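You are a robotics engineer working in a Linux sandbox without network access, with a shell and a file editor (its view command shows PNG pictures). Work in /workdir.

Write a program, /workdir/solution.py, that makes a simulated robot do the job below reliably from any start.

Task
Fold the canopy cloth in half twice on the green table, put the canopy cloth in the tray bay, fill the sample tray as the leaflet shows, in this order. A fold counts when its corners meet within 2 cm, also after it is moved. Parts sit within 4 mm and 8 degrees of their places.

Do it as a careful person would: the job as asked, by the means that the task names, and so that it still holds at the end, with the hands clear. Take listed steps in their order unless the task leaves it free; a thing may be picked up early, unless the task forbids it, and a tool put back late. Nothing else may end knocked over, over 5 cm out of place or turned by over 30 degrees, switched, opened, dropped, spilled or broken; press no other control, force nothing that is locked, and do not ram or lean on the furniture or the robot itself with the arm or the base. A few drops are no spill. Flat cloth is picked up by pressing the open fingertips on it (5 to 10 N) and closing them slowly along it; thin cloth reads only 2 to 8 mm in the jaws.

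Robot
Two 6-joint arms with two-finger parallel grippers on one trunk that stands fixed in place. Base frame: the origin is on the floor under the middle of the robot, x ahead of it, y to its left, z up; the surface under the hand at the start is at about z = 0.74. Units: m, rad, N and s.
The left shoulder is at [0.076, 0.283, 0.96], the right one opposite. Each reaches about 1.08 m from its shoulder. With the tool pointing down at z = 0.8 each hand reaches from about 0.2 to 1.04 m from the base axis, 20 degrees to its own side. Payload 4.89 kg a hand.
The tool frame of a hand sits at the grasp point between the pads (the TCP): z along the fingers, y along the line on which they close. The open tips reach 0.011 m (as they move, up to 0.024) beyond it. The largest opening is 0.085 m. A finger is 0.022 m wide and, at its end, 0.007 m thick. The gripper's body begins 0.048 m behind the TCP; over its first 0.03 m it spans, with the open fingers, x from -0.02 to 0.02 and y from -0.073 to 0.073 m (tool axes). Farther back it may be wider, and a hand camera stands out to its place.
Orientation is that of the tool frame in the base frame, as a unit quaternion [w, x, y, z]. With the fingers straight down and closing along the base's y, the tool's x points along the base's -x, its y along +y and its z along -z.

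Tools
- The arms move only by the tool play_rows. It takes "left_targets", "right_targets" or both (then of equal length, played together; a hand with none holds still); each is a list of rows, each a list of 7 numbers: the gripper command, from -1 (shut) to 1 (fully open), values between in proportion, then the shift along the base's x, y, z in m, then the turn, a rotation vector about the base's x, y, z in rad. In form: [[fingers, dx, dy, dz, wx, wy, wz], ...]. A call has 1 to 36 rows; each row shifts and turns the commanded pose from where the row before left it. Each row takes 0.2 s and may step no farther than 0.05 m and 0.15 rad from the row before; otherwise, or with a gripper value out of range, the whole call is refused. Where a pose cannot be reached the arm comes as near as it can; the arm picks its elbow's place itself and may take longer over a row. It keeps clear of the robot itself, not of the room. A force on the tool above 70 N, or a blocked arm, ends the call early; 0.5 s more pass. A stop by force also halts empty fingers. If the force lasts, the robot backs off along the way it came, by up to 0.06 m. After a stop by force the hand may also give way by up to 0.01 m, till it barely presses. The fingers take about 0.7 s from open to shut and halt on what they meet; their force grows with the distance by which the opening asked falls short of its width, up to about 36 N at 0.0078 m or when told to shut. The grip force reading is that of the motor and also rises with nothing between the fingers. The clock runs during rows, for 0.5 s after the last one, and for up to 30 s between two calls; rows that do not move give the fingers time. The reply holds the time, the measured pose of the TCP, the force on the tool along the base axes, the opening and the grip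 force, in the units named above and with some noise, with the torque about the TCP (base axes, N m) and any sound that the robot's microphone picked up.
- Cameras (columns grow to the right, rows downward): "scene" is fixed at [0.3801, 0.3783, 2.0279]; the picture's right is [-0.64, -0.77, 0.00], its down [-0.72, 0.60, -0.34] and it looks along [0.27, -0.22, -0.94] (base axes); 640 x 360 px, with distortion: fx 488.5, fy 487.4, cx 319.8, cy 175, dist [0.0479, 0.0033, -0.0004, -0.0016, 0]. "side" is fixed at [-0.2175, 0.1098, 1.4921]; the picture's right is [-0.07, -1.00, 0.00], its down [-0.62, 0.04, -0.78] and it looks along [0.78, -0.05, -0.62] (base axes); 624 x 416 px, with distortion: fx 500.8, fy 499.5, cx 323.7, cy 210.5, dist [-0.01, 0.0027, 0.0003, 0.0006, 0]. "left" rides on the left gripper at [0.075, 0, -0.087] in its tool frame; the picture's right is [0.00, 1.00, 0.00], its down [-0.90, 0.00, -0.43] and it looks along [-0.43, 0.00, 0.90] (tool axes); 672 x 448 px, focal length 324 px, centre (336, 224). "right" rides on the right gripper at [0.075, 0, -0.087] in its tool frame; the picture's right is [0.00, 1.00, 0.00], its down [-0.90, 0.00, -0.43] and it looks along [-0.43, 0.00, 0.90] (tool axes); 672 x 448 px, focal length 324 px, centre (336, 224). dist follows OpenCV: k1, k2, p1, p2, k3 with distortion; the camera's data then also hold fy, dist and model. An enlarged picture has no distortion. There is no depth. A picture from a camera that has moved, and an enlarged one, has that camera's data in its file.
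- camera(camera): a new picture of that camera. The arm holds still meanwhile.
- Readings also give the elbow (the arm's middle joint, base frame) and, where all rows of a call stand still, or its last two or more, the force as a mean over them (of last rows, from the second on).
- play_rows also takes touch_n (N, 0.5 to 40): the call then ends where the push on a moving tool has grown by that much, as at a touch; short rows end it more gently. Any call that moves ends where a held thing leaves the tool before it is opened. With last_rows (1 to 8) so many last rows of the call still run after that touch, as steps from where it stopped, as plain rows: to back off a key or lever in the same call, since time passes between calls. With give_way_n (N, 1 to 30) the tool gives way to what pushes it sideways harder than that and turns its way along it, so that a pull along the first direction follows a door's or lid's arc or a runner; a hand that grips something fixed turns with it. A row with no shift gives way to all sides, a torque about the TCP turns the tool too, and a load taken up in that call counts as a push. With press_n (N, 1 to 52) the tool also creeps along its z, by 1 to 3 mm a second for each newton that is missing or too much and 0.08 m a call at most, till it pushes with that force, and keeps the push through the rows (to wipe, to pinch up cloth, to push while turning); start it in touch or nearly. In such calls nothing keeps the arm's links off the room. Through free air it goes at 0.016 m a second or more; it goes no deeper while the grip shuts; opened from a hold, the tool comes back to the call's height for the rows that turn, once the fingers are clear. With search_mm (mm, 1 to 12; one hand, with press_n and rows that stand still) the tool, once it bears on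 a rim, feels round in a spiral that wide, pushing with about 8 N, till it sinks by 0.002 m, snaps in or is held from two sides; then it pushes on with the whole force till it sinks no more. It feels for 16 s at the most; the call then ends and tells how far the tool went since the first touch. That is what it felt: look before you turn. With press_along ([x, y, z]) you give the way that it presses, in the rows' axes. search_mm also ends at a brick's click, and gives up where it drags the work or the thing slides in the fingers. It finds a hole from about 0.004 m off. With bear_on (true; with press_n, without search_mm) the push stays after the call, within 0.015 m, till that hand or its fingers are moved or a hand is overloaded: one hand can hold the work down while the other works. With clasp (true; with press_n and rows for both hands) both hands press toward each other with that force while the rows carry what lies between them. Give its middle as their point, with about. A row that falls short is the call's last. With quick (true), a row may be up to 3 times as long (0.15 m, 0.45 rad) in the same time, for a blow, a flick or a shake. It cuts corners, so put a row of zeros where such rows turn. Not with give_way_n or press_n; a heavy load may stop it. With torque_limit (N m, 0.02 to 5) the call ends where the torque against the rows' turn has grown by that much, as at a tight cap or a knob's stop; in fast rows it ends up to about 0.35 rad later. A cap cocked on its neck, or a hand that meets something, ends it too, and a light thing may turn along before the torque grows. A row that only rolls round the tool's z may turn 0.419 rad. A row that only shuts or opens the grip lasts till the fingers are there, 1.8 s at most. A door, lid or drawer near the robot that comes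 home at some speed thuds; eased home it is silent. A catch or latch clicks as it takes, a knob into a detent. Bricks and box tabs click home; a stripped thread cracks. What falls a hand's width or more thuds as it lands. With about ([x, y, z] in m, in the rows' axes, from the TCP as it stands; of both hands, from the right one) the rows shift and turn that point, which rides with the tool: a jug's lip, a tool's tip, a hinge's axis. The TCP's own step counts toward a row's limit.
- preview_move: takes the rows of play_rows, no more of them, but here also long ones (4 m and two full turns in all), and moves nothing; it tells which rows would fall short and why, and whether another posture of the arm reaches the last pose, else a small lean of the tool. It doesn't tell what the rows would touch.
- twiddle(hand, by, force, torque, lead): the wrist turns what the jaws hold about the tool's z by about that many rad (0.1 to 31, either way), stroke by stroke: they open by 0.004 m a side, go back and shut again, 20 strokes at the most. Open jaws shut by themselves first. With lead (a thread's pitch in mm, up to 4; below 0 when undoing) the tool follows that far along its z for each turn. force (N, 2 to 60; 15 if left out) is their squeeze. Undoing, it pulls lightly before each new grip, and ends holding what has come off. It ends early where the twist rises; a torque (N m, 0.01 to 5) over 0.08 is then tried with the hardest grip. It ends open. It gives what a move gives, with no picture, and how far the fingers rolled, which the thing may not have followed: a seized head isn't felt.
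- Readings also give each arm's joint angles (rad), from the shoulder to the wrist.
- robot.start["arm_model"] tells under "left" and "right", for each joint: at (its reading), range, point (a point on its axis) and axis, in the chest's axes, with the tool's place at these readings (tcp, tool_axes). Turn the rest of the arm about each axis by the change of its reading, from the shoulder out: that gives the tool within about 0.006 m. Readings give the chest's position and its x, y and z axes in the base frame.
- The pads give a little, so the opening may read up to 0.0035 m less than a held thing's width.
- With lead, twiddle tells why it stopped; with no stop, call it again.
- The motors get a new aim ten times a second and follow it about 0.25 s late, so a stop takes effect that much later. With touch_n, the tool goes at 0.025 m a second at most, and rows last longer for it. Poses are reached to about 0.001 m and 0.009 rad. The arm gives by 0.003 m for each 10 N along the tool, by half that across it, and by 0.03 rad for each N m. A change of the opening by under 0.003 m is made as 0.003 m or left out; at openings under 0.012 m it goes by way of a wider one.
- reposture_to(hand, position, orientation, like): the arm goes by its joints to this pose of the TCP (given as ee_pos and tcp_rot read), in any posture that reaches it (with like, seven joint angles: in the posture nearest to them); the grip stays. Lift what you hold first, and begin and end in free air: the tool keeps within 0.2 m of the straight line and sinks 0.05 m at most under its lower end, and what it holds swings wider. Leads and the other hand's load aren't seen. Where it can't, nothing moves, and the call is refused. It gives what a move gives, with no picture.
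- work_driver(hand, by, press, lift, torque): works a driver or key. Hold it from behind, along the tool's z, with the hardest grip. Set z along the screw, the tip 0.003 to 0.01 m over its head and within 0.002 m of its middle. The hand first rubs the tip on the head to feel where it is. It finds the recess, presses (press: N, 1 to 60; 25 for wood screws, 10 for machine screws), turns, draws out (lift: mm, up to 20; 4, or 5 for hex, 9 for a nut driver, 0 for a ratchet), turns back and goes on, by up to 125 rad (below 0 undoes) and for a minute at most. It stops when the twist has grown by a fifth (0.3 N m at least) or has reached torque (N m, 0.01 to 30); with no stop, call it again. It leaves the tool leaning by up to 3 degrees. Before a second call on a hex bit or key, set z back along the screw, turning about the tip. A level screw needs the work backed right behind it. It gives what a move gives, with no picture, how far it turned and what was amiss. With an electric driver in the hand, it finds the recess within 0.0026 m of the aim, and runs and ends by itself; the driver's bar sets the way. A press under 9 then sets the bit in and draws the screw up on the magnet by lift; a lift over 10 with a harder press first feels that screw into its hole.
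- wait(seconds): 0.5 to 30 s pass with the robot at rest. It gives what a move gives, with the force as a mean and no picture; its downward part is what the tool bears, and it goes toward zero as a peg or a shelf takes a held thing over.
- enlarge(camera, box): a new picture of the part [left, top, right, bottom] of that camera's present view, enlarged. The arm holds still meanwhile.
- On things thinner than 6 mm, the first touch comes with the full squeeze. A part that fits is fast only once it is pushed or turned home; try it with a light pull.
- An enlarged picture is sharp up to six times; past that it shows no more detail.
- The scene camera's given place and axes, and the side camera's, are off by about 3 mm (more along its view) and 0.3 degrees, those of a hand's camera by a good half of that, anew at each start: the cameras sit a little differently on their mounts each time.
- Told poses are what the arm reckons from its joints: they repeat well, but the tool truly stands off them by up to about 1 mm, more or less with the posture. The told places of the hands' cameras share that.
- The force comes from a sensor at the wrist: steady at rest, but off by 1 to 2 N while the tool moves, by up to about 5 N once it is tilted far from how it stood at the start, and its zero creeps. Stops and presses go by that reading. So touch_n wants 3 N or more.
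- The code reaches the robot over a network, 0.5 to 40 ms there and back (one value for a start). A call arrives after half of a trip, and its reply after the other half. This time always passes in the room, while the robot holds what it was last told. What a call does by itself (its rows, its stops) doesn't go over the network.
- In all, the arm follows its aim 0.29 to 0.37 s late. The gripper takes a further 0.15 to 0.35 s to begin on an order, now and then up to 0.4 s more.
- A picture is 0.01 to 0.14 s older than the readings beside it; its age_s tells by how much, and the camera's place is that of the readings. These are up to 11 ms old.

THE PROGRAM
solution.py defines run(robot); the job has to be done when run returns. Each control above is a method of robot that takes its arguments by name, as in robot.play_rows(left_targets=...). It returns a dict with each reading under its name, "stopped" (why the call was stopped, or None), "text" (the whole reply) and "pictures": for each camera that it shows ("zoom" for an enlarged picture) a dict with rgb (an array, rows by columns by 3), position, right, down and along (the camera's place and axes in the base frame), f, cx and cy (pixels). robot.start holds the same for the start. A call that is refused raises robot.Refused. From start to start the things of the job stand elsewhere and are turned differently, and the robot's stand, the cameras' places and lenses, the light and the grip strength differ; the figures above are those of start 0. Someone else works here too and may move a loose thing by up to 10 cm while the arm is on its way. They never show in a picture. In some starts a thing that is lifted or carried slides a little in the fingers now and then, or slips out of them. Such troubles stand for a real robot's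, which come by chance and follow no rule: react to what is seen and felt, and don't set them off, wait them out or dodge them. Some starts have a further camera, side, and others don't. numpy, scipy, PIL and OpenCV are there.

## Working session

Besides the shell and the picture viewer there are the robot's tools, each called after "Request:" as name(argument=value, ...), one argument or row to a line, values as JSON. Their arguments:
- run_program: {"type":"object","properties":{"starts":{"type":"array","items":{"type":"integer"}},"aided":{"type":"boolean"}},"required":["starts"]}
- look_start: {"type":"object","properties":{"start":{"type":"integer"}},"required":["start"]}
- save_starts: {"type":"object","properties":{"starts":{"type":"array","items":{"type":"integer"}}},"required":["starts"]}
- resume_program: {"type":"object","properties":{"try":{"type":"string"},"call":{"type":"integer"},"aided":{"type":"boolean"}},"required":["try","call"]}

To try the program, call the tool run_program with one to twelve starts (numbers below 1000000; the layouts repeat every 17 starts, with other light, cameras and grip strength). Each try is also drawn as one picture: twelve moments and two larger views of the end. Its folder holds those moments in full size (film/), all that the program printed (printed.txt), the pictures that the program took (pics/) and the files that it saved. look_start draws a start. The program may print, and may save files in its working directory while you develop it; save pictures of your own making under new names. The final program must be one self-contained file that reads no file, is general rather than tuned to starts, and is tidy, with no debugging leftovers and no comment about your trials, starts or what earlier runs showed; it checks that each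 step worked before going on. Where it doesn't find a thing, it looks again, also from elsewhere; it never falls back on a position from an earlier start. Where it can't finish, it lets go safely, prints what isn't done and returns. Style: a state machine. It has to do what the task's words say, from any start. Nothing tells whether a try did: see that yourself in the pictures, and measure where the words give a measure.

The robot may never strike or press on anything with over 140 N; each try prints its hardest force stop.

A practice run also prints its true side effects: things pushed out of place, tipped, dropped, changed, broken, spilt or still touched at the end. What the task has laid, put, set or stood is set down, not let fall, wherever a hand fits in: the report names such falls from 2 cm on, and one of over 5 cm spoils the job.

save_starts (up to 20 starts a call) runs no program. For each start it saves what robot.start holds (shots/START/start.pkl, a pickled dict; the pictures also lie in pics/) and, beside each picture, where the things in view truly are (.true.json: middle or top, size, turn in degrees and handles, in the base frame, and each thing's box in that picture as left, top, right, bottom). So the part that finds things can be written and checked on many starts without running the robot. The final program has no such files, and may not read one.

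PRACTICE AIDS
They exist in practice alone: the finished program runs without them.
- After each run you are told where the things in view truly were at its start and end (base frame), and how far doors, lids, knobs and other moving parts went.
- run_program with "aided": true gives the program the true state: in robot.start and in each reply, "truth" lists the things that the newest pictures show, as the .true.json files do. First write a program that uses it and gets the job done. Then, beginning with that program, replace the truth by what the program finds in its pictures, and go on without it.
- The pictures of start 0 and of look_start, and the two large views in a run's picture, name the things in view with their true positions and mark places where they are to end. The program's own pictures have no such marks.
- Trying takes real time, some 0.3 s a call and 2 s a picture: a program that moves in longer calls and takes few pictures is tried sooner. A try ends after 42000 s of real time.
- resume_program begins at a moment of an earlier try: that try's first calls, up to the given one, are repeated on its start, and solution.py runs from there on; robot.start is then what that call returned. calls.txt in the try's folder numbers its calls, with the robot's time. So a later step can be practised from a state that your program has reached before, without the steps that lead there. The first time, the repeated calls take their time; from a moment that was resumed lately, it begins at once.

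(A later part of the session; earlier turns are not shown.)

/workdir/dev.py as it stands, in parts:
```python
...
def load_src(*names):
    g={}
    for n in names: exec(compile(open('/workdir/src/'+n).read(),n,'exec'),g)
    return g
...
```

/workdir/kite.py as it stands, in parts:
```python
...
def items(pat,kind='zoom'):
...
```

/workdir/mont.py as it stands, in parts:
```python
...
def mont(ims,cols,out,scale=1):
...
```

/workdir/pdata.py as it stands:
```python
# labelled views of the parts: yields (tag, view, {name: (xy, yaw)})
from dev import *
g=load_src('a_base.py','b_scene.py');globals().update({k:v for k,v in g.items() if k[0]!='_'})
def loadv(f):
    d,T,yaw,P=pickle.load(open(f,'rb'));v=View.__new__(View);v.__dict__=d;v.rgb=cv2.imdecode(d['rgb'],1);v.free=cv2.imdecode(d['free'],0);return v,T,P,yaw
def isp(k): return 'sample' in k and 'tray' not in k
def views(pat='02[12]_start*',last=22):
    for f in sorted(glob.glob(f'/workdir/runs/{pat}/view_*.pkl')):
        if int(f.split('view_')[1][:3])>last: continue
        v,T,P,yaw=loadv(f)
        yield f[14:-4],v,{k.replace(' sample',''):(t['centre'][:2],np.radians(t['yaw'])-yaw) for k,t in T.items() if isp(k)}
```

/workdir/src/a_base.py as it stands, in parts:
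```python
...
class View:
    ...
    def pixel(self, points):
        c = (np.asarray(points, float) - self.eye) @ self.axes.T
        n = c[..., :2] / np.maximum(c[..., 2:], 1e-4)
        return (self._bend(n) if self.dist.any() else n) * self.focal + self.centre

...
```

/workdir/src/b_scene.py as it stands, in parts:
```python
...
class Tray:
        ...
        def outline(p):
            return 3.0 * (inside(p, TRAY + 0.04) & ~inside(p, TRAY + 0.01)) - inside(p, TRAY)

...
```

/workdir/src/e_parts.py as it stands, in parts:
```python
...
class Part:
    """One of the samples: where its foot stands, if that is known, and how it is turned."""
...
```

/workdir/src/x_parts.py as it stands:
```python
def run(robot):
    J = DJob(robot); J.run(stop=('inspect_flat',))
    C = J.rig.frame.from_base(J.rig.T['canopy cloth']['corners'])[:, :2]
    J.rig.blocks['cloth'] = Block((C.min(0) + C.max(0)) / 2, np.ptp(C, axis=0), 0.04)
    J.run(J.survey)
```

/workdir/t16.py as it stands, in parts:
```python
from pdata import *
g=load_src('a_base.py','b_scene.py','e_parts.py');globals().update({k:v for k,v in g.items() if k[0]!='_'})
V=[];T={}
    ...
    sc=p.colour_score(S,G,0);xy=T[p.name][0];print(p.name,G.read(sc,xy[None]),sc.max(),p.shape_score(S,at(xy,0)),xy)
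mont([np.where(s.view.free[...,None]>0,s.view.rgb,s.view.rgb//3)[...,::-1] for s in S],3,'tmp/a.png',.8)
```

Request:
run_program(
  starts=[0,3,4,5,6,10],
  aided=true,
)

```text
start 0: the program ran to its end; ended at 432 s after 273 calls; force stops 0; side effects: none; picture: runs/029_start0/film.png
truly, at the start (base frame, m): canopy cloth middle [0.931, 0.224, 0.753], its own corners [[0.91, 0.359, 0.752], [0.917, 0.258, 0.741], [0.978, 0.168, 0.741], [1.018, 0.222, 0.75]], 32% lying open; green table top [0.919, 0.156, 0.74], turned -135.0 degrees; tray bay top [0.742, 0.015, 0.745], turned -135.0 degrees; red sample handle middle [0.691, -0.185, 0.779], turned -102.0 degrees; black sample handle middle [0.507, -0.157, 0.779], turned 111.0 degrees; blue sample handle middle [0.427, -0.041, 0.779], turned 53.0 degrees; yellow sample handle middle [0.56, -0.097, 0.779], turned -43.0 degrees; black sample runner middle [0.375, 0.048, 0.762], turned 74.0 degrees; white sample runner middle [0.483, 0.016, 0.762], turned 166.0 degrees; brown sample knob middle [0.313, -0.018, 0.759], turned 105.0 degrees; pink sample knob middle [0.65, -0.121, 0.759], turned -32.0 degrees; brown sample ferrule middle [0.441, 0.044, 0.767], turned 25.0 degrees; gold sample ferrule middle [0.764, -0.296, 0.767], turned -16.0 degrees; silver sample finial middle [0.507, -0.034, 0.755], turned 59.0 degrees; teal sample finial middle [0.649, -0.273, 0.755], turned 65.0 degrees; sample tray middle [0.677, 0.08, 0.752], turned -135.0 degrees
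truly, at the end (base frame, m): canopy cloth middle [0.931, 0.224, 0.753], its own corners [[0.91, 0.359, 0.752], [0.917, 0.258, 0.741], [0.978, 0.168, 0.741], [1.018, 0.222, 0.75]], 32% lying open; green table top [0.919, 0.156, 0.74], turned -135.0 degrees; tray bay top [0.741, 0.015, 0.745], turned -135.0 degrees; red sample handle middle [0.713, 0.15, 0.784], turned 136.0 degrees; black sample handle middle [0.676, 0.114, 0.784], turned 136.0 degrees; blue sample handle middle [0.642, 0.079, 0.784], turned 137.0 degrees; yellow sample handle middle [0.607, 0.044, 0.784], turned 134.0 degrees; black sample runner middle [0.671, 0.192, 0.767], turned 64.0 degrees; white sample runner middle [0.565, 0.085, 0.767], turned 158.0 degrees; brown sample knob middle [0.637, 0.155, 0.764], turned 22.0 degrees; pink sample knob middle [0.6, 0.12, 0.764], turned -10.0 degrees; brown sample ferrule middle [0.519, 0.125, 0.768], turned -30.0 degrees; gold sample ferrule middle [0.764, -0.296, 0.767], turned -16.0 degrees; silver sample finial middle [0.507, -0.034, 0.755], turned 59.0 degrees; teal sample finial middle [0.649, -0.273, 0.755], turned 65.0 degrees; sample tray middle [0.676, 0.08, 0.752], turned -135.0 degrees

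Not done: the brown ferrule and the parts after it are not in the tray
survey . p S . p S . p S . p S . p S . p S A . p S . p S . p S . p S survey . survey . survey . survey . survey . survey . survey . survey . finish

start 3: the program ran to its end; ended at 373 s after 228 calls; force stops 0; side effects: none; picture: runs/029_start3/film.png
truly, at the start (base frame, m): canopy cloth middle [0.868, 0.273, 0.752], its own corners [[0.827, 0.409, 0.743], [0.867, 0.327, 0.741], [0.903, 0.246, 0.741], [0.921, 0.265, 0.761]], 36% lying open; green table top [0.919, 0.156, 0.74], turned -135.0 degrees; tray bay top [0.742, 0.015, 0.745], turned -135.0 degrees; red sample handle middle [0.436, -0.109, 0.779], turned -149.0 degrees; black sample handle middle [0.537, -0.058, 0.779], turned 105.0 degrees; blue sample handle middle [0.568, -0.255, 0.779], turned -21.0 degrees; yellow sample handle middle [0.533, -0.187, 0.779], turned 52.0 degrees; black sample runner middle [0.779, -0.248, 0.762], turned -97.0 degrees; white sample runner middle [0.529, 0.018, 0.762], turned -133.0 degrees; brown sample knob middle [0.472, -0.025, 0.759], turned -128.0 degrees; pink sample knob middle [0.382, 0.075, 0.759], turned -99.0 degrees; brown sample ferrule middle [0.618, -0.184, 0.767], turned 167.0 degrees; gold sample ferrule middle [0.712, -0.276, 0.767], turned -55.0 degrees; silver sample finial middle [0.639, -0.102, 0.755], turned 86.0 degrees; teal sample finial middle [0.36, 0.016, 0.755], turned -103.0 degrees; sample tray middle [0.677, 0.08, 0.752], turned -135.0 degrees
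truly, at the end (base frame, m): canopy cloth middle [0.868, 0.273, 0.752], its own corners [[0.827, 0.409, 0.743], [0.867, 0.327, 0.741], [0.903, 0.246, 0.741], [0.921, 0.265, 0.761]], 36% lying open; green table top [0.919, 0.156, 0.74], turned -135.0 degrees; tray bay top [0.743, 0.016, 0.745], turned -136.0 degrees; red sample handle middle [0.715, 0.151, 0.784], turned 135.0 degrees; black sample handle middle [0.68, 0.116, 0.784], turned 135.0 degrees; blue sample handle middle [0.644, 0.081, 0.784], turned 135.0 degrees; yellow sample handle middle [0.608, 0.047, 0.784], turned 133.0 degrees; black sample runner middle [0.674, 0.193, 0.767], turned -68.0 degrees; white sample runner middle [0.567, 0.088, 0.767], turned -113.0 degrees; brown sample knob middle [0.638, 0.159, 0.764], turned -151.0 degrees; pink sample knob middle [0.603, 0.122, 0.764], turned -106.0 degrees; brown sample ferrule middle [0.633, 0.236, 0.772], turned -167.0 degrees; gold sample ferrule middle [0.526, 0.131, 0.772], turned -11.0 degrees; silver sample finial middle [0.597, 0.201, 0.76], turned 105.0 degrees; teal sample finial middle [0.561, 0.166, 0.76], turned -110.0 degrees; sample tray middle [0.678, 0.082, 0.752], turned -136.0 degrees

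survey . p S . . p S . . p S . . p S . p S . p S . p S . p S . p S . p S . survey . p S . p S . finish

start 4: the program ran to its end; ended at 543 s after 317 calls; force stops 0; side effects: none; picture: runs/029_start4/film.png
truly, at the start (base frame, m): canopy cloth middle [0.858, 0.254, 0.755], its own corners [[0.74, 0.301, 0.741], [0.836, 0.264, 0.741], [0.899, 0.257, 0.741], [0.844, 0.281, 0.77]], 27% lying open; green table top [0.94, 0.16, 0.74], turned -90.0 degrees; tray bay top [0.914, -0.065, 0.745], turned -90.0 degrees; red sample handle middle [0.857, -0.322, 0.779], turned -37.0 degrees; black sample handle middle [1.063, -0.156, 0.779], turned 148.0 degrees; blue sample handle middle [0.742, -0.381, 0.779], turned 125.0 degrees; yellow sample handle middle [0.929, -0.381, 0.779], turned -118.0 degrees; black sample runner middle [0.982, -0.218, 0.762], turned 32.0 degrees; white sample runner middle [0.78, -0.314, 0.762], turned -169.0 degrees; brown sample knob middle [0.716, -0.231, 0.759], turned -177.0 degrees; pink sample knob middle [0.665, -0.332, 0.759], turned 16.0 degrees; brown sample ferrule middle [1.042, -0.289, 0.767], turned -124.0 degrees; gold sample ferrule middle [0.769, -0.25, 0.767], turned 169.0 degrees; silver sample finial middle [0.663, -0.227, 0.755], turned 139.0 degrees; teal sample finial middle [0.928, -0.304, 0.755], turned -151.0 degrees
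truly, at the end (base frame, m): canopy cloth middle [0.858, 0.254, 0.755], its own corners [[0.74, 0.301, 0.741], [0.836, 0.264, 0.741], [0.899, 0.257, 0.741], [0.844, 0.281, 0.77]], 27% lying open; green table top [0.94, 0.16, 0.74], turned -90.0 degrees; tray bay top [0.914, -0.065, 0.745], turned -90.0 degrees; red sample handle middle [0.799, 0.01, 0.784], turned 180.0 degrees; black sample handle middle [0.799, -0.04, 0.784], turned -179.0 degrees; blue sample handle middle [0.799, -0.09, 0.784], turned -179.0 degrees; yellow sample handle middle [0.799, -0.141, 0.784], turned -180.0 degrees; black sample runner middle [0.741, 0.011, 0.767], turned 20.0 degrees; white sample runner middle [0.74, -0.14, 0.767], turned -155.0 degrees; brown sample knob middle [0.741, -0.041, 0.764], turned 148.0 degrees; pink sample knob middle [0.74, -0.089, 0.764], turned 35.0 degrees; brown sample ferrule middle [0.647, 0.235, 0.747], turned -176.0 degrees; gold sample ferrule middle [0.769, -0.25, 0.767], turned 169.0 degrees; silver sample finial middle [0.663, -0.227, 0.755], turned 139.0 degrees; teal sample finial middle [0.928, -0.304, 0.755], turned -151.0 degrees

Not done: the brown ferrule and the parts after it are not in the tray
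survey . p S . survey . p A . p S . . p S . p S . survey . . p A . p S . p S . p S . p S . p A . survey . survey . survey . survey . survey . survey . survey . finish

start 5: the program ran to its end; ended at 186 s after 140 calls; force stops 0; side effects: none; picture: runs/029_start5/film.png
truly, at the start (base frame, m): canopy cloth middle [0.959, 0.318, 0.757], its own corners [[0.966, 0.44, 0.755], [0.948, 0.347, 0.74], [0.988, 0.199, 0.741], [1.022, 0.279, 0.741]], 25% lying open; green table top [0.919, 0.226, 0.74], turned -135.0 degrees; tray bay top [0.742, 0.086, 0.745], turned -135.0 degrees; red sample handle middle [0.66, -0.118, 0.779], turned -19.0 degrees; black sample handle middle [0.615, -0.228, 0.779], turned -118.0 degrees; blue sample handle middle [0.512, -0.061, 0.779], turned 170.0 degrees; yellow sample handle middle [0.813, -0.202, 0.779], turned 166.0 degrees; black sample runner middle [0.685, -0.054, 0.762], turned -63.0 degrees; white sample runner middle [0.337, 0.037, 0.762], turned 76.0 degrees; brown sample knob middle [0.436, 0.164, 0.759], turned 157.0 degrees; pink sample knob middle [0.475, 0.019, 0.759], turned -177.0 degrees; brown sample ferrule middle [0.77, -0.122, 0.767], turned 119.0 degrees; gold sample ferrule middle [0.62, -0.052, 0.767], turned 113.0 degrees; silver sample finial middle [0.557, 0.025, 0.755], turned -83.0 degrees; teal sample finial middle [0.543, 0.08, 0.755], turned -37.0 degrees; sample tray middle [0.677, 0.151, 0.752], turned -135.0 degrees
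truly, at the end (base frame, m): canopy cloth middle [0.959, 0.318, 0.757], its own corners [[0.966, 0.44, 0.755], [0.948, 0.347, 0.74], [0.988, 0.199, 0.741], [1.022, 0.279, 0.741]], 25% lying open; green table top [0.919, 0.226, 0.74], turned -135.0 degrees; tray bay top [0.742, 0.086, 0.745], turned -135.0 degrees; red sample handle middle [0.411, -0.063, 0.779], turned -21.0 degrees; black sample handle middle [0.615, -0.228, 0.779], turned -118.0 degrees; blue sample handle middle [0.512, -0.061, 0.779], turned 170.0 degrees; yellow sample handle middle [0.813, -0.202, 0.779], turned 166.0 degrees; black sample runner middle [0.685, -0.054, 0.762], turned -63.0 degrees; white sample runner middle [0.337, 0.037, 0.762], turned 76.0 degrees; brown sample knob middle [0.436, 0.164, 0.759], turned 157.0 degrees; pink sample knob middle [0.475, 0.019, 0.759], turned -177.0 degrees; brown sample ferrule middle [0.77, -0.122, 0.767], turned 119.0 degrees; gold sample ferrule middle [0.62, -0.052, 0.767], turned 113.0 degrees; silver sample finial middle [0.557, 0.025, 0.755], turned -83.0 degrees; teal sample finial middle [0.543, 0.08, 0.755], turned -37.0 degrees

Not done: the red handle and the parts after it are not in the tray
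survey . p A . p A . p A . p A . p A . p A . p A . p A . finish

start 6: the program ran to its end; ended at 551 s after 330 calls; force stops 0; side effects: none; picture: runs/029_start6/film.png
truly, at the start (base frame, m): canopy cloth middle [0.784, 0.128, 0.756], its own corners [[0.689, 0.23, 0.755], [0.759, 0.154, 0.741], [0.863, 0.104, 0.741], [0.861, 0.183, 0.741]], 30% lying open; green table top [0.94, 0.06, 0.74], turned -90.0 degrees; tray bay top [0.914, -0.165, 0.745], turned -90.0 degrees; red sample handle middle [0.823, -0.316, 0.779], turned 77.0 degrees; black sample handle middle [0.977, -0.372, 0.779], turned 117.0 degrees; blue sample handle middle [1.109, -0.384, 0.779], turned 71.0 degrees; yellow sample handle middle [0.832, -0.481, 0.779], turned 143.0 degrees; black sample runner middle [0.872, -0.379, 0.762], turned -173.0 degrees; white sample runner middle [0.627, -0.341, 0.762], turned 176.0 degrees; brown sample knob middle [0.725, -0.351, 0.759], turned 71.0 degrees; pink sample knob middle [1.009, -0.44, 0.759], turned 51.0 degrees; brown sample ferrule middle [0.643, -0.446, 0.767], turned 158.0 degrees; gold sample ferrule middle [0.763, -0.453, 0.767], turned -124.0 degrees; silver sample finial middle [0.788, -0.394, 0.755], turned 73.0 degrees; teal sample finial middle [1.04, -0.327, 0.755], turned -17.0 degrees
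truly, at the end (base frame, m): canopy cloth middle [0.784, 0.128, 0.756], its own corners [[0.689, 0.23, 0.755], [0.759, 0.154, 0.741], [0.863, 0.104, 0.741], [0.861, 0.183, 0.741]], 30% lying open; green table top [0.94, 0.06, 0.74], turned -90.0 degrees; tray bay top [0.915, -0.172, 0.745], turned -90.0 degrees; red sample handle middle [0.8, -0.096, 0.784], turned -179.0 degrees; black sample handle middle [0.8, -0.146, 0.784], turned -180.0 degrees; blue sample handle middle [0.799, -0.197, 0.784], turned -179.0 degrees; yellow sample handle middle [0.799, -0.246, 0.784], turned 180.0 degrees; black sample runner middle [0.742, -0.096, 0.767], turned -153.0 degrees; white sample runner middle [0.741, -0.247, 0.767], turned -156.0 degrees; brown sample knob middle [0.742, -0.146, 0.764], turned 61.0 degrees; pink sample knob middle [0.742, -0.196, 0.764], turned -179.0 degrees; brown sample ferrule middle [0.68, -0.095, 0.772], turned -164.0 degrees; gold sample ferrule middle [0.68, -0.245, 0.772], turned -111.0 degrees; silver sample finial middle [0.681, -0.146, 0.76], turned 88.0 degrees; teal sample finial middle [0.681, -0.196, 0.76], turned -2.0 degrees

survey . p S . p survey . p A . p S . . p A . p S . p S . p S . p S . p S . p A . p survey . p S . p S . p S . survey . survey . survey . p S . p A . p S . finish

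start 10: the program ran to its end; ended at 298 s after 186 calls; force stops 0; side effects: none; picture: runs/029_start10/film.png
truly, at the start (base frame, m): canopy cloth middle [0.903, 0.192, 0.753], its own corners [[0.789, 0.27, 0.752], [0.871, 0.213, 0.741], [0.988, 0.176, 0.741], [1.013, 0.239, 0.741]], 32% lying open; green table top [0.94, 0.11, 0.74], turned -90.0 degrees; tray bay top [0.914, -0.115, 0.745], turned -90.0 degrees; red sample handle middle [0.819, -0.395, 0.779], turned 138.0 degrees; black sample handle middle [0.967, -0.445, 0.779], turned -94.0 degrees; blue sample handle middle [0.989, -0.307, 0.779], turned -140.0 degrees; yellow sample handle middle [1.104, -0.302, 0.779], turned 36.0 degrees; black sample runner middle [0.731, -0.279, 0.762], turned 95.0 degrees; white sample runner middle [0.615, -0.287, 0.762], turned 84.0 degrees; brown sample knob middle [0.692, -0.429, 0.759], turned -9.0 degrees; pink sample knob middle [0.906, -0.38, 0.759], turned 137.0 degrees; brown sample ferrule middle [0.907, -0.274, 0.767], turned 55.0 degrees; gold sample ferrule middle [0.759, -0.42, 0.767], turned -65.0 degrees; silver sample finial middle [0.702, -0.372, 0.755], turned -88.0 degrees; teal sample finial middle [0.638, -0.379, 0.755], turned -31.0 degrees
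truly, at the end (base frame, m): canopy cloth middle [0.903, 0.192, 0.753], its own corners [[0.789, 0.27, 0.752], [0.871, 0.213, 0.741], [0.988, 0.176, 0.741], [1.013, 0.239, 0.741]], 32% lying open; green table top [0.94, 0.11, 0.74], turned -90.0 degrees; tray bay top [0.914, -0.115, 0.745], turned -90.0 degrees; red sample handle middle [0.798, -0.04, 0.784], turned -179.0 degrees; black sample handle middle [0.798, -0.091, 0.784], turned -179.0 degrees; blue sample handle middle [0.798, -0.141, 0.784], turned -179.0 degrees; yellow sample handle middle [1.011, -0.326, 0.759], turned -109.0 degrees; black sample runner middle [0.731, -0.279, 0.762], turned 95.0 degrees; white sample runner middle [0.615, -0.287, 0.762], turned 84.0 degrees; brown sample knob middle [0.692, -0.429, 0.759], turned -9.0 degrees; pink sample knob middle [0.906, -0.38, 0.759], turned 137.0 degrees; brown sample ferrule middle [0.907, -0.274, 0.767], turned 55.0 degrees; gold sample ferrule middle [0.759, -0.42, 0.767], turned -65.0 degrees; silver sample finial middle [0.702, -0.372, 0.755], turned -88.0 degrees; teal sample finial middle [0.638, -0.379, 0.755], turned -31.0 degrees

Not done: the yellow handle and the parts after it are not in the tray
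survey . p S . . . . p A . p S . p A . . p S . survey . p survey . survey . survey . survey . survey . survey . survey . finish
```

```bash
cd /workdir; for s in 0 3; do echo == $s; grep -E "SIGHT|SURVEY|INSERT|TRAY|PICK|HELD|!" runs/029_start$s/notes.txt | grep -v "ended at a touch" | cut -c1-230 | head -64; done
```

```text
== 0
27 38 SURVEY red handle [-1.9 -1.1]; black handle [-0.2  2.6]; blue handle [-0.8 -0. ]; yellow handle [-1.2 -2. ]; black runner [-2.4 -1. ]; white runner [-3.4  0.1]; brown knob [-1.5 -1.7]; pink knob [1.4 1. ]; brown ferrule [-2.
30 46 SIGHT red handle True [-2.1 -0.9] turn-1 hold 2.64 [-0.  0.] 3.131622634913653
35 54 PICK red handle True w39.7
37 59 TRAY True [ 224.8 -122.3    0. ] -0.59 true [ 225.1 -122.5   12. ]
37 59 HELD red handle [  0.1  -1.7 -37.9] 0
39 63 INSERT red handle True [-0.1  0.2 -0.2]
45 71 SIGHT black handle True [0.  0.8] turn-1 hold 6.8 [-0. -0.] 0.5133259709200465
50 79 PICK black handle True w39.7
52 82 TRAY True [ 224.9 -122.3    0. ] -0.6 true [ 225.1 -122.5   12. ]
52 82 HELD black handle [ -0.4  -0.8 -39.5] 0
54 86 INSERT black handle True [ 0.2 -0.1  0.7]
60 93 SIGHT blue handle True [1.  0.3] turn-1 hold 7.08 [-0. -0.] 0.5131876546103287
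65 102 PICK blue handle True w39.9
67 105 TRAY True [ 224.9 -122.     0. ] -0.49 true [ 225.1 -122.5   12. ]
67 105 HELD blue handle [ -0.3  -1.4 -39.2] 0
69 109 INSERT blue handle True [-0.6  0.3  0.7]
75 115 SIGHT yellow handle True [-0.2 -1.3] turn0 hold 8.46 [-0.  0.] 2.609495812402337
80 124 PICK yellow handle True w39.7
82 129 TRAY True [ 224.7 -122.1    0. ] -0.49 true [ 225.1 -122.5   12. ]
82 129 HELD yellow handle [  0.3  -1.  -39.5] 0
84 133 INSERT yellow handle True [-0.   0.1  0.8]
90 140 SIGHT black runner True [-0.1 -1.4] turn-18 hold 5.71 [-0.  0.] 5.4892158543522624
95 150 PICK black runner True w22.5
97 153 TRAY True [ 224.5 -122.3    0. ] -0.32 true [ 225.1 -122.5   12. ]
97 153 HELD black runner [  0.1   1.  -28.1] 1
99 157 INSERT black runner True [-0.2 -0.4  0.1]
105 164 SIGHT white runner True [-0.7 -1.1] turn21 hold 5.42 [-0.  0.] 5.492144600357654
110 174 PICK white runner True w22.1
112 176 TRAY True [ 224.6 -122.2    0. ] -0.52 true [ 225.1 -122.5   12. ]
112 176 HELD white runner [  1.   -1.6 -39.9] 0
115 184   ! the right tool went since the first touch: [-0.0001, -0.0013, -0.012]
115 184   ! stopped in row 3 (right hand): it sank and bears again, or is held from two sides; the commanded pose is now the measured one
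116 186 INSERT white runner False [-0.3 -0.  99.8]
125 197 SIGHT white runner True [-0.4 -1. ] turn21 hold 5.25 [-0.  0.] 5.226973972747822
130 207 PICK white runner True w22.1
132 209 TRAY True [ 225.8 -122.5    0. ] -0.44 true [ 225.8 -123.2   12. ]
132 209 HELD white runner [  0.1  -0.1 -28.6] 1
134 213 INSERT white runner True [ 0.   0.1 -0.2]
140 220 SIGHT brown knob True [ 0.3 -2. ] hold 5.43 [-0.  0.] 3.9193961284729766
145 230 PICK brown knob True w34.4
147 234 TRAY True [ 225.6 -122.4    0. ] -0.49 true [ 225.8 -123.2   12. ]
147 234 HELD brown knob [  0.    0.3 -17.4] 1
149 238 INSERT brown knob True [-0.2 -0.   0.3]
155 246 SIGHT pink knob True [ 0.5 -0.2] hold 3.53 [-0. -0.] 3.918351951807086
160 256 PICK pink knob True w34.9
162 258 TRAY True [ 225.6 -122.5    0. ] -0.5 true [ 225.8 -123.2   12. ]
162 258 HELD pink knob [ -0.1   0.6 -17.1] 0
164 262 INSERT pink knob True [-0.2  0.1  0.1]
170 269 SIGHT brown ferrule True [-0.8 -0.5] hold 3.93 [-0. -0.] 3.9182931652431554
175 279 PICK brown ferrule True w16.8
176 281   ! stopped in row 8 (right hand): the held thing left the tool; the commanded pose is now the measured one
188 298 SURVEY brown ferrule none; gold ferrule [-1.1  1. ]; silver finial [-530.6  301.9]; teal finial [-2.5  0. ];
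200 316 SURVEY brown ferrule none; gold ferrule [-1.1  1. ]; silver finial [-527.6  300.4]; teal finial [-1.   1.5];
212 335 SURVEY brown ferrule none; gold ferrule [-1.1  1. ]; silver finial [-529.1  300.4]; teal finial [-1.  0.];
224 353 SURVEY brown ferrule none; gold ferrule [-1.1  1. ]; silver finial [-529.1  300.4]; teal finial [-1.  0.];
236 372 SURVEY brown ferrule none; gold ferrule [-1.1  1. ]; silver finial [-530.6  303.4]; teal finial [-2.5  1.5];
248 390 SURVEY brown ferrule none; gold ferrule [-1.1  1. ]; silver finial [-532.1  304.9]; teal finial [-2.5  1.5];
260 409 SURVEY brown ferrule none; gold ferrule [-1.1  1. ]; silver finial [-532.1  304.9]; teal finial [-2.5  1.5];
272 427 SURVEY brown ferrule none; gold ferrule [-1.1  1. ]; silver finial [-530.6  303.4]; teal finial [-1.  0.];
== 3
27 38 SURVEY red handle [-1.1  0.1]; black handle [-1.8  0.3]; blue handle [-1.3 -1.4]; yellow handle [ 1.3 -0.7]; black runner [-0.7  0.7]; white runner [ 0.1 -0.5]; brown knob [-0.1 -0.8]; pink knob [1.5 3. ]; brown ferrule [-1.
30 44 SIGHT red handle True [-1.1  0.9] turn0 hold 2.77 [-0.  0.] 2.876224257424838
35 52 PICK red handle True w39.7
37 55 TRAY True [ 222.5 -115.2    0. ] -0.19 true [ 222.2 -116.1   12. ]
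37 55 HELD red handle [ -0.3  -0.8 -39.1] 0
39 59 INSERT red handle True [ 0.3 -0.1  0.6]
45 67 SIGHT black handle True [0.8 0.8] turn1 hold 7.75 [0. 0.] 2.614615652791296
48 69 SIGHT black handle True [1.1 0.9] turn0 hold 8.12 [-0.  0.] 2.335362972472203
53 77 PICK black handle True w39.7
55 80 TRAY True [ 222.4 -115.2    0. ] -0.15 true [ 222.2 -116.1   12. ]
55 80 HELD black handle [ -0.5  -0.8 -38.8] 0
57 84 INSERT black handle True [ 0.4 -0.4 -0. ]
63 91 SIGHT blue handle True [ 0.2 -1.7] turn0 hold 8.18 [-0.  0.] 2.61536663829871
66 95 SIGHT blue handle True [ 0.6 -1.1] turn0 hold 1.22 [0. 0.] -2.341368437365186
71 103 PICK blue handle True w39.7
73 108 TRAY True [ 222.5 -115.5    0. ] -0.27 true [ 222.2 -116.1   12. ]
73 108 HELD blue handle [ -0.6  -1.9 -38.2] 0
75 112 INSERT blue handle True [ 0.2  0.3 -0. ]
81 120 SIGHT yellow handle True [ 1.6 -0.1] turn0 hold 3.6 [-0. -0.] 3.660558506651507
84 122 SIGHT yellow handle True [ 1.8 -0. ] turn0 hold 4.04 [-0. -0.] -0.8074843784539762
89 131 PICK yellow handle True w39.7
91 134 TRAY True [ 222.2 -115.8    0. ] -0.1 true [ 222.2 -116.1   12. ]
91 134 HELD yellow handle [ -0.4  -1.  -38.3] 0
93 138 INSERT yellow handle True [-0.  -0.2  0.1]
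100 153 SIGHT black runner True [ 1.  -0.2] turn-22 hold 6.86 [-0. -0.] 1.0454798216657206
105 162 PICK black runner True w22.5
107 167 TRAY True [ 222.8 -115.4    0. ] -0.26 true [ 222.2 -116.1   12. ]
107 167 HELD black runner [ -0.9  -0.6 -28.9] 0
109 171 INSERT black runner True [-0.3 -0.2  0.4]
115 178 SIGHT white runner True [0.8 0.5] turn-21 hold 7.21 [-0. -0.] 1.0427122681611438
120 188 PICK white runner True w22.5
122 190 TRAY True [ 222.6 -115.5    0. ] -0.29 true [ 222.2 -116.1   12. ]
122 190 HELD white runner [ -0.1  -0.8 -28.7] 1
124 194 INSERT white runner True [ 0.3  0.3 -0.5]
130 200 SIGHT brown knob True [0.9 1.3] hold 7.46 [-0. -0.] 0.7804003914192763
135 210 PICK brown knob True w34.4
137 213 TRAY True [ 222.9 -115.5    0. ] -0.29 true [ 222.2 -116.1   12. ]
137 213 HELD brown knob [ -1.8  -1.8 -16.9] 0
139 217 INSERT brown knob True [ 0.1  0.3 -0.3]
145 224 SIGHT pink knob True [ 0.3 -1. ] hold 7.17 [-0. -0.] 0.7802695059966546
150 234 PICK pink knob True w34.9
152 237 TRAY True [ 222.8 -115.6    0. ] -0.31 true [ 222.2 -116.1   12. ]
152 237 HELD pink knob [ -0.4   0.7 -17.9] 0
154 240 INSERT pink knob True [ 0.  -0.5  0.1]
160 248 SIGHT brown ferrule True [ 0.4 -0.3] hold 6.59 [-0. -0.] 0.7799245242066539
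165 258 PICK brown ferrule True w16.4
167 262 TRAY True [ 223.3 -115.4    0. ] -0.49 true [ 222.2 -116.1   12. ]
167 262 HELD brown ferrule [ -0.6  -1.1 -11.4] 0
169 266 INSERT brown ferrule True [-0.3 -0.4 -0. ]
175 274 SIGHT gold ferrule True [ 3.  -0.6] hold 6.43 [-0. -0.] 0.7768987684304035
180 285 PICK gold ferrule True w17.6
182 289 TRAY True [ 222.5 -115.4    0. ] -0.22 true [ 222.2 -116.1   12. ]
182 289 HELD gold ferrule [ -1.6  -1.4 -11.7] 1
185 304   ! the right tool went since the first touch: [0.0035, 0.0014, -0.0121]
185 304   ! stopped in row 3 (right hand): it sank and bears again, or is held from two sides; the commanded pose is now the measured one
185 304 INSERT gold ferrule True [-3.   1.2 -0.3]
191 311 SIGHT silver finial False [7.3 3.4] hold 6.71 [-0. -0.] 0.7815961922919029
197 320 SURVEY silver finial [-1.7  0.4]; teal finial [-0.4 -0.4];
200 325 SIGHT silver finial True [-0.2  0.3] hold 2.78 [-0.  0.] 3.1377906824842476
205 335 PICK silver finial True w23.5
207 338 TRAY True [ 220.5 -115.7    0. ] -0.99 true [ 220.1 -116.8   12. ]
207 338 HELD silver finial [ -0.3   0.4 -19.2] 1
209 342 INSERT silver finial True [ 0.3 -0.1  1.9]
215 349 SIGHT teal finial True [-0.1  0.3] hold 3.2 [-0. -0.] 3.1243137038813362
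```

```bash
cd /workdir && for s in 4 6 10; do echo == $s; grep -E "SIGHT|INSERT|PICK|!" runs/029_start$s/notes.txt | grep -v "ended at a touch" | grep -vE "PICK.*True|INSERT.*True" | cut -c1-150 | head -40; done; sed -n '/^10[3-9] /p;/^11[0-9] /p' runs/029_start0/notes.txt | cut -c1-170
```

```text
== 4
30 48 SIGHT red handle True [-0.6 -1.5] turn0 hold 6.24 [-0.  0.] 0.2579045060665271
45 76 SIGHT black handle False [0.6 1.1] hold 1.96 [-0.265  0.648] None
54 94 SIGHT black handle True [1.  1.9] turn-2 hold 1.7 [-0.089  0.694] None
68 116 SIGHT black handle True [0.9 0.7] turn0 hold 7.91 [-0.  0.] 0.5189940405606284
83 137 SIGHT blue handle True [1.6 1.7] turn1 hold 1.95 [-0.  0.] 2.614493540275963
86 140 SIGHT blue handle True [1.5 1.7] turn0 hold 7.68 [0. 0.] 2.33524085995687
101 161 SIGHT yellow handle True [-0.4  0.5] turn0 hold 1.98 [-0.  0.] 2.6149374252288684
116 182 SIGHT black runner False [0.8 1.3] turn19 hold 7.53 [0.079 0.237] None
125 195 SIGHT black runner True [ 1. -1.] turn18 hold 5.44 [-0.166  0.187] None
128 198 SIGHT black runner True [ 0.8 -1.1] turn-20 hold 5.05 [-0.066  0.189] None
143 227 SIGHT black runner True [ 0.8 -1.4] turn-20 hold 5.04 [-0.  0.] 4.708737922723547
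158 249 SIGHT white runner True [-0.2 -1.6] turn20 hold 4.41 [0. 0.] 4.446804880258692
173 270 SIGHT brown knob True [ 0.3 -2. ] hold 4.53 [0. 0.] 3.923214331387439
188 292 SIGHT pink knob True [1.3 0. ] hold 3.59 [0. 0.] 3.922753968905103
203 318 SIGHT brown ferrule True [0.1 0.8] hold 1.83 [-0.101  0.387] None
209 332   ! heard: thud
209 332   ! stopped in row 20 (right hand): the held thing left the tool; the commanded pose is now the measured one
214 338 SIGHT brown ferrule False none hold 8.05 [-0.  0.] 1.5657109808688916
229 368 SIGHT brown ferrule False [12.5 -4.8] tilt94 hold 7.08 [0. 0.] 0.5185134296722939
244 397 SIGHT brown ferrule False [12.3 -4.7] tilt94 hold 7.08 [0. 0.] 0.5185134296722939
259 427 SIGHT brown ferrule False [11.6 -3.9] tilt94 hold 7.08 [0. 0.] 0.5185134296722939
274 456 SIGHT brown ferrule False [12.6 -4.4] tilt94 hold 7.08 [0. 0.] 0.5185134296722939
289 486 SIGHT brown ferrule False [12.5 -4.4] tilt94 hold 7.08 [0. 0.] 0.5185134296722939
304 515 SIGHT brown ferrule False [12.  -4.4] tilt94 hold 7.08 [0. 0.] 0.5185134296722939
== 6
30 49 SIGHT red handle True [1.8 0.1] turn-1 hold 6.5 [0. 0.] 0.5174883025301206
45 73 SIGHT black handle True [-0.7  0.5] turn61 hold 1.73 [-0.024  0.148] None
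51 82 PICK black handle False w49.7
60 98 SIGHT black handle True [2.1 0.8] turn0 hold 7.49 [0.053 0.14 ] None
74 119 SIGHT black handle True [2.1 0.7] turn-1 hold 7.54 [0. 0.] 0.5180339754950682
89 143 SIGHT blue handle True [ 1.6 -0.2] turn0 hold 1.73 [-0.121  0.74 ] None
92 147 SIGHT blue handle True [ 1.7 -0.7] turn-1 hold 2.03 [-0.379  0.761] None
106 169 SIGHT blue handle True [ 2.1 -1.4] turn0 hold 2.04 [-0.  0.] 2.6138996703602557
116 204   ! the right tool went since the first touch: [-0.0021, -0.0058, 0.0001]
122 211 SIGHT yellow handle True [1.1 1. ] turn0 hold 3.54 [0. 0.] 3.660091135864444
137 232 SIGHT black runner True [-0.4 -0.5] turn18 hold 3.81 [0. 0.] 4.176592164219989
152 256 SIGHT white runner True [-0.2 -0.9] turn20 hold 3.82 [0. 0.] 3.916423686807613
162 277   ! the right tool went since the first touch: [-0.0019, -0.0018, -0.012]
162 277   ! stopped in row 3 (right hand): it sank and bears again, or is held from two sides; the commanded pose is now the measured one
168 284 SIGHT brown knob True [-0.4 -1. ] hold 4.09 [0. 0.] 3.9162201184767254
183 308 SIGHT pink knob True [1.4 0.7] hold 4.15 [0.133 0.212] None
197 330 SIGHT pink knob True [1.4 0.9] hold 4.19 [0. 0.] 3.9177074421525626
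202 340   ! stopped in row 7 (right hand): the held thing left the tool; the commanded pose is now the measured one
204 342 PICK pink knob False w45.6
213 358 SIGHT pink knob True [-1.6  0.5] tilt92 hold 6.4 [0. 0.] 0.7761147885627695
223 384   ! the right tool went since the first touch: [0.0014, 0.0014, -0.006]
223 384   ! stopped in row 3 (right hand): it sank and bears again, or is held from two sides; the commanded pose is now the measured one
229 391 SIGHT brown ferrule True [2.4 1.4] hold 6.66 [0. 0.] 1.03550586358157
239 412   ! the right tool went since the first touch: [0.0003, 0.0004, -0.0119]
239 412   ! stopped in row 3 (right hand): it sank and bears again, or is held from two sides; the commanded pose is now the measured one
245 420 SIGHT gold ferrule True [2.9 1.3] hold 6.82 [0. 0.] 0.7786207843802114
255 441   ! the right tool went since the first touch: [-0.0001, -0.0013, -0.0119]
255 441   ! stopped in row 3 (right hand): it sank and bears again, or is held from two sides; the commanded pose is now the measured one
261 448 SIGHT silver finial False [8.6 3.7] hold 6.78 [0. 0.] 0.7792501216428743
270 458 SIGHT silver finial False [10.1  0.7] hold 6.26 [ 0. -0.] 0.2556513460445755
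279 468 SIGHT silver finial False [10.1 -0.8] hold 6.26 [ 0. -0.] 0.2556513460445755
288 478 SIGHT silver finial True [ 0.2 -0.2] hold 6.26 [ 0. -0.] 0.2556513460445755
303 504 SIGHT teal finial True [0.6 0.3] hold 5.19 [-0.184  0.355] None
317 527 SIGHT teal finial True [1.2 0. ] hold 5.24 [-0.  0.] 5.488373316656815
== 10
30 49 SIGHT red handle True [1.2 0.7] turn0 hold 6.26 [ 0. -0.] 0.5127001611201395
45 72 SIGHT black handle True [-1.7  0.7] turn1 hold 7.41 [0.043 0.09 ] None
48 75 SIGHT black handle True [2.1 2. ] turn58 hold 7.0 [0.113 0.098] None
51 78 SIGHT black handle True [-1.6  0.4] turn0 hold 1.2 [0.036 0.093] None
54 81 SIGHT black handle True [3.2 6.2] turn91 hold 6.97 [0.116 0.095] None
68 103 SIGHT black handle True [-1.7  0.6] turn0 hold 7.04 [0. 0.] 0.5118668505673798
83 127 SIGHT blue handle True [-1.2  0.9] turn-1 hold 4.94 [-0.046  0.195] None
97 147 SIGHT blue handle True [-1.7  1.2] turn0 hold 5.19 [-0.  0.] 5.750111324492945
100 150 SIGHT blue handle True [-1.8  1.4] turn0 hold 6.16 [-0.  0.] -0.8123266630057335
114 172 SIGHT yellow handle False none hold 5.08 [-0.286  0.747] None
123 188 SIGHT yellow handle True [ 0.  -0.5] turn0 hold 1.81 [-0.174  0.729] None
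128 196   ! stopped in row 7 (right hand): the held thing left the tool; the commanded pose is now the measured one
130 199 PICK yellow handle False w50.4
138 214 SIGHT yellow handle False [ -8.5 -11.3] tilt90 hold 4.92 [-0.062  0.294] None
147 228 SIGHT yellow handle False [-11.5 -14.3] tilt90 hold 5.19 [-0.092  0.178] None
155 242 SIGHT yellow handle False [ 2.  24.7] tilt90 hold 4.92 [-0.063  0.293] None
163 257 SIGHT yellow handle False [-8.5 -9.8] tilt90 hold 4.92 [-0.062  0.294] None
171 271 SIGHT yellow handle False [-8.5 -9.8] tilt90 hold 4.92 [-0.062  0.294] None
179 285 SIGHT yellow handle False [ 0.5 21.7] tilt90 hold 5.19 [-0.092  0.178] None
103 164 r [ 403. -216.  140.] F[-0.  1. -0.] w84.8 []
105 164 SIGHT white runner True [-0.7 -1.1] turn21 hold 5.42 [-0.  0.] 5.492144600357654
105 164 STATE pick_part 
106 166 r [ 406. -216.   90.] F[ 0. -0. -1.] w32.3 []
107 167 r [ 406. -216.   90.] F[-0. -1. -1.] w32.3 []
108 171 r [ 406. -217.   28.] F[-0. -0. -2.] w32.3 ['touch_n']
109 172 r [ 406. -217.   28.] F[-0. -0. -1.] w22.5 []
110 174 r [ 407. -217.  128.] F[ 0.  0. -1.] w22.1 []
110 174 PICK white runner True w22.1
110 174 STATE seat_part 
111 176 r [ 299. -206.  129.] F[-1. -0. -1.] w22.1 []
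112 176 TRAY True [ 224.6 -122.2    0. ] -0.52 true [ 225.1 -122.5   12. ]
112 176 HELD white runner [  1.   -1.6 -39.9] 0
113 178 r [ 299. -205.   63.] F[ 0.  0. -1.] w22.1 []
114 179 r [ 299. -205.   56.] F[-0.  0.  1.] w22.1 ['touch_n']
115 184 r [ 299. -204.   44.] F[ 0. -0.  1.] w22.1 ['press_n', 'search_mm']
115 184   ! the right tool went since the first touch: [-0.0001, -0.0013, -0.012]
115 184   ! stopped in row 3 (right hand): it sank and bears again, or is held from two sides; the commanded pose is now the measured one
116 186 r [ 298. -205.  133.] F[ 0. -0. -1.] w22.1 []
116 186 INSERT white runner False [-0.3 -0.  99.8]
116 186 STATE set_aside 
117 188 r [ 501. -220.  128.] F[-1.  1. -1.] w22.1 []
118 189 r [ 500. -220.   53.] F[ 0.  0. -1.] w22.1 []
119 190 r [ 499. -220.   39.] F[ 0.  0. -0.] w22.1 ['touch_n']
```

View /workdir/runs/029_start6/film.png

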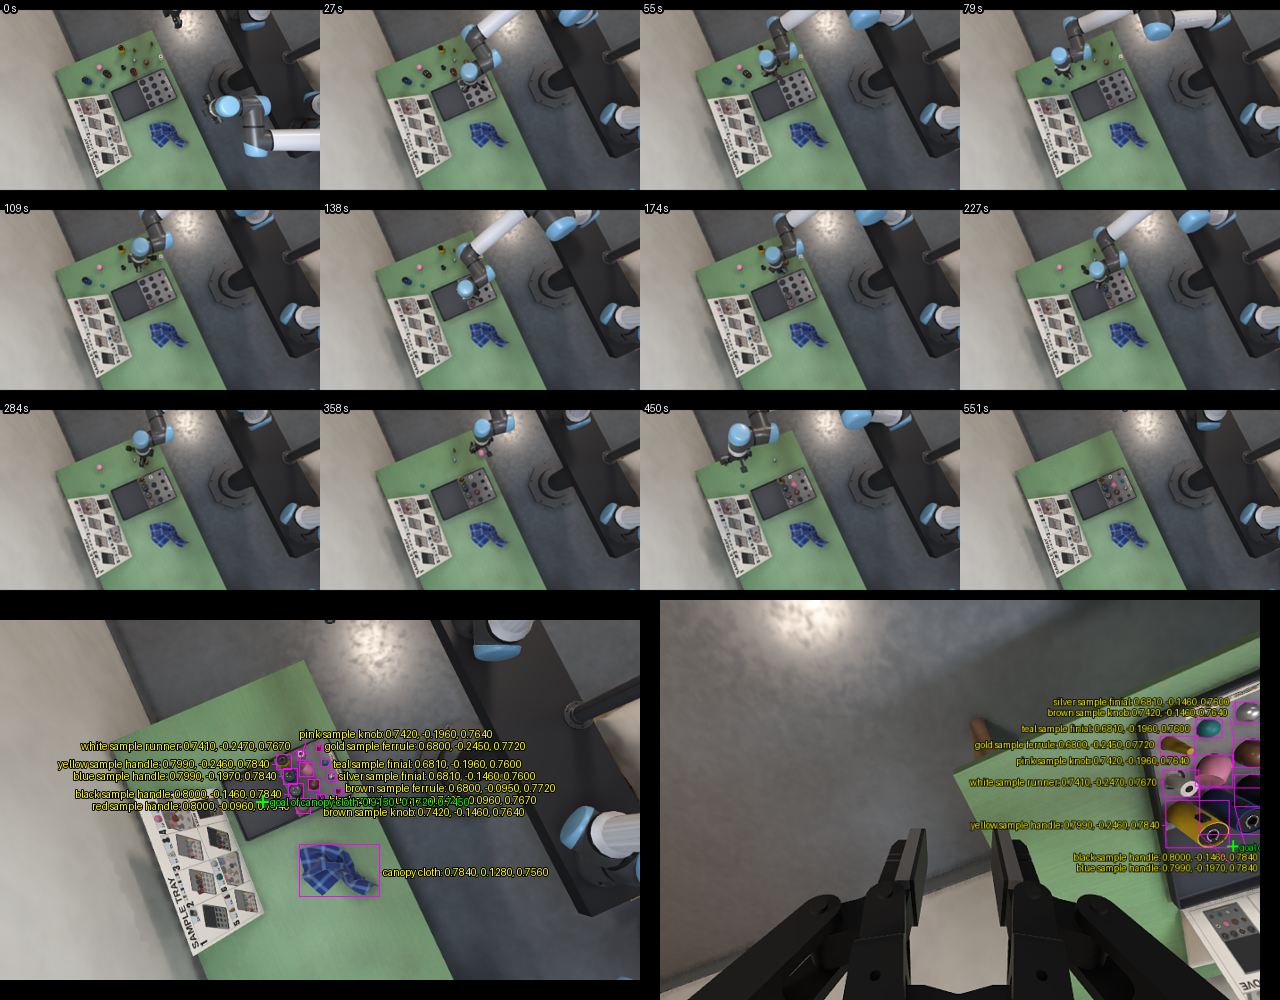

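```bash
cd /workdir && p(){ echo == $1; awk -v a=$2 -v b=$3 '$1>=a && $1<=b' runs/029_start$1/notes.txt | cut -c1-150 | grep -v STATE; }; p 0 171 177; p 4 204 213; p 6 198 204; p 10 124 130; p 6 107 118; p 6 46 51; p 3 161 170;  grep -h "held thing\|heard" runs/0[12][0-8]*/notes.txt | cut -d'!' -f2 | sed 's/row [0-9]*//' | sort | uniq -c
```

```text
== 0
171 271 r [ 415. -266.   91.] F[ 0.  0. -0.] w27.5 []
172 272 r [ 415. -266.   91.] F[-0.  1. -0.] w27.5 []
173 275 r [ 416. -266.   16.] F[-0.  0.  0.] w27.5 ['touch_n']
174 277 r [ 416. -266.   16.] F[-0.  0.  0.] w17.2 []
175 279 r [ 415. -266.  115.] F[ 1.  1. -0.] w16.8 []
175 279 PICK brown ferrule True w16.8
176 281 r [ 190. -265.  116.] F[1. 0. 0.] w7.1 []
176 281   ! stopped in row 8 (right hand): the held thing left the tool; the commanded pose is now the measured one
177 285 r [456. 140. 344.] F[ 0.  1. -0.] w85.3 []
== 4
204 320 r [444. 111.  91.] F[-2. -0. -0.] w27.7 []
205 321 r [444. 111.  91.] F[-2.  0. -0.] w27.7 []
206 324 r [443. 111.  17.] F[-2. -0. -0.] w27.7 ['touch_n']
207 326 r [443. 111.  17.] F[-2. -0. -0.] w18.2 []
208 328 r [444. 111. 117.] F[-2.  1. -1.] w18.2 []
208 328 PICK brown ferrule True w18.2
209 332 r [  18. -275.  117.] F[-1.  0. -1.] w7.3 []
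209 332   ! heard: thud
209 332   ! stopped in row 20 (right hand): the held thing left the tool; the commanded pose is now the measured one
210 334 r [  18. -275.  117.] F[-1.  0. -1.] w13.2 []
211 335 r [  18. -276.  147.] F[-2.  0. -1.] w13.2 []
212 336 r [  18. -276.  217.] F[-2.  0. -0.] w13.2 []
213 338 r [  20. -280.  128.] F[0. 0. 0.] w85.1 []
== 6
198 332 r [ 420. -259.   90.] F[ 0. -1.  0.] w45.6 []
199 333 r [ 420. -259.   90.] F[ 0. -1.  0.] w45.6 []
200 337 r [ 420. -258.   14.] F[ 0. -1.  0.] w45.6 ['touch_n']
201 338 r [ 420. -258.   14.] F[ 0. -1.  1.] w34.8 []
202 340 r [ 420. -259.  108.] F[ 0. -1. -0.] w24.7 []
202 340   ! stopped in row 7 (right hand): the held thing left the tool; the commanded pose is now the measured one
203 342 r [ 420. -259.  108.] F[-0. -0. -0.] w45.6 []
204 342 r [ 420. -259.  113.] F[ 0. -1. -0.] w45.6 []
204 342 PICK pink knob False w45.6
== 10
124 190 r [410. 171.  94.] F[1. 1. 2.] w50.4 []
125 191 r [410. 171.  94.] F[1. 1. 2.] w50.4 []
126 193 r [411. 171.  60.] F[1. 1. 2.] w50.4 ['touch_n']
127 195 r [411. 171.  59.] F[1. 1. 2.] w40.1 []
128 196 r [410. 172. 156.] F[1. 1. 2.] w29.3 []
128 196   ! stopped in row 7 (right hand): the held thing left the tool; the commanded pose is now the measured one
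129 198 r [410. 171. 157.] F[1. 1. 2.] w50.4 []
130 199 r [410. 171. 160.] F[1. 1. 2.] w50.4 []
130 199 PICK yellow handle False w50.4
== 6
107 171 r [ 380. -159.   91.] F[-0.  0.  0.] w50.4 []
108 172 r [ 380. -159.   91.] F[-0.  0.  1.] w50.4 []
109 174 r [ 379. -160.   56.] F[ 0. -0.  1.] w50.4 ['touch_n']
110 176 r [ 379. -160.   55.] F[-0. -0.  1.] w39.6 []
111 178 r [ 380. -160.  155.] F[-0.  0. -1.] w39.6 []
111 178 PICK blue handle True w39.6
112 182 r [ 250. -144.  154.] F[-0. -0. -0.] w39.6 []
113 182 TRAY True [ 225.  -121.4    0. ] -0.29 true [ 224.6 -122.8   12. ]
113 182 HELD blue handle [ -1.5  -2.1 -39. ] 1
114 184 r [ 250. -144.   90.] F[-0.  0.  0.] w39.6 []
115 186 r [ 250. -144.   70.] F[ 0. -0. -0.] w39.6 ['touch_n']
116 204 r [ 256. -146.   60.] F[0. 4. 8.] w39.6 ['press_n', 'search_mm']
116 204   ! the right tool went since the first touch: [-0.0021, -0.0058, 0.0001]
116 204 INSERT blue handle True [ 6.  -1.9  0.1]
117 205 r [ 256. -146.   60.] F[-0. -0.  0.] w45.6 []
118 207 r [ 254. -149.   86.] F[ 0. -0.  0.] w45.6 []
== 6
46 74 r [431.  33.  91.] F[0. 0. 0.] w50.4 []
47 75 r [431.  33.  91.] F[0. 0. 0.] w50.4 []
48 77 r [431.  34.  56.] F[0. 0. 0.] w50.4 ['touch_n']
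49 79 r [431.  34.  56.] F[-0.  0.  1.] w43.2 []
50 80 r [431.  34.  56.] F[0. 0. 0.] w49.7 []
51 82 r [431.  34. 156.] F[0. 0. 0.] w49.7 []
51 82 PICK black handle False w49.7
== 3
161 250 r [452.  27.  90.] F[-0. -1. -0.] w27.9 []
162 251 r [452.  27.  90.] F[-0. -1. -0.] w27.9 []
163 254 r [452.  28.  16.] F[-0. -1.  0.] w27.5 ['touch_n']
164 256 r [451.  28.  16.] F[-0. -1.  0.] w16.4 []
165 258 r [452.  28. 116.] F[ 0. -0. -1.] w16.4 []
165 258 PICK brown ferrule True w16.4
166 262 r [ 147. -258.  116.] F[ 1.  0. -0.] w16.4 []
167 262 TRAY True [ 223.3 -115.4    0. ] -0.49 true [ 222.2 -116.1   12. ]
167 262 HELD brown ferrule [ -0.6  -1.1 -11.4] 0
168 264 r [ 147. -258.   51.] F[ 0. -1. -0.] w16.4 []
169 266 r [ 147. -258.   21.] F[ 0. -0.  0.] w16.4 ['touch_n']
169 266 INSERT brown ferrule True [-0.3 -0.4 -0. ]
170 267 r [ 147. -258.   21.] F[ 1. -0. -0.] w22.1 []
      7  stopped in  (left hand): the held thing left the tool; the commanded pose is now the measured one
      5  stopped in  (right hand): the held thing left the tool; the commanded pose is now the measured one
```

```bash
cd /workdir && cat > t20.py <<'E'
# t20.py run:view:part ... overlays the true upright outline
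from pdata import *
g=load_src('a_base.py','b_scene.py','e_parts.py');globals().update({k:v for k,v in g.items() if k[0]!='_'})
ims=[]
for a in sys.argv[3:]:
    r,n,name=a.split(':');name=name.replace('_',' ')
    v,T,P,yaw=loadv(glob.glob(f'runs/{r}/view_{int(n):03d}_*.pkl')[0]);v.__class__=View;im=v.rgb[...,::-1].copy()
    t=T[name.replace(' ',' sample ')];p=Part(*name.split(),0);p.foot=t['centre']-[0,0,p.kind.height/2]
    if t['tilt']<10:
        for q in v.pixel(p.foot+p.outline(v.eye-p.foot).points)[::2]: cv2.circle(im,tuple(int(x) for x in q),1,(0,0,255),-1)
    cv2.putText(im,a,(5,18),0,0.6,(255,255,0),1);ims.append(im)
mont(ims,int(sys.argv[1]),'tmp/a.png',float(sys.argv[2]))
E
python3 t20.py 4 0.7 029_start10:48:black_handle 029_start10:54:black_handle 029_start6:45:black_handle 029_start6:245:gold_ferrule 029_start6:261:silver_finial 029_start6:288:silver_finial 029_start6:213:pink_knob 029_start4:229:brown_ferrule 029_start10:138:yellow_handle 029_start0:105:white_runner 029_start0:140:brown_knob 029_start6:303:teal_finial
```

```text
(no output)
```

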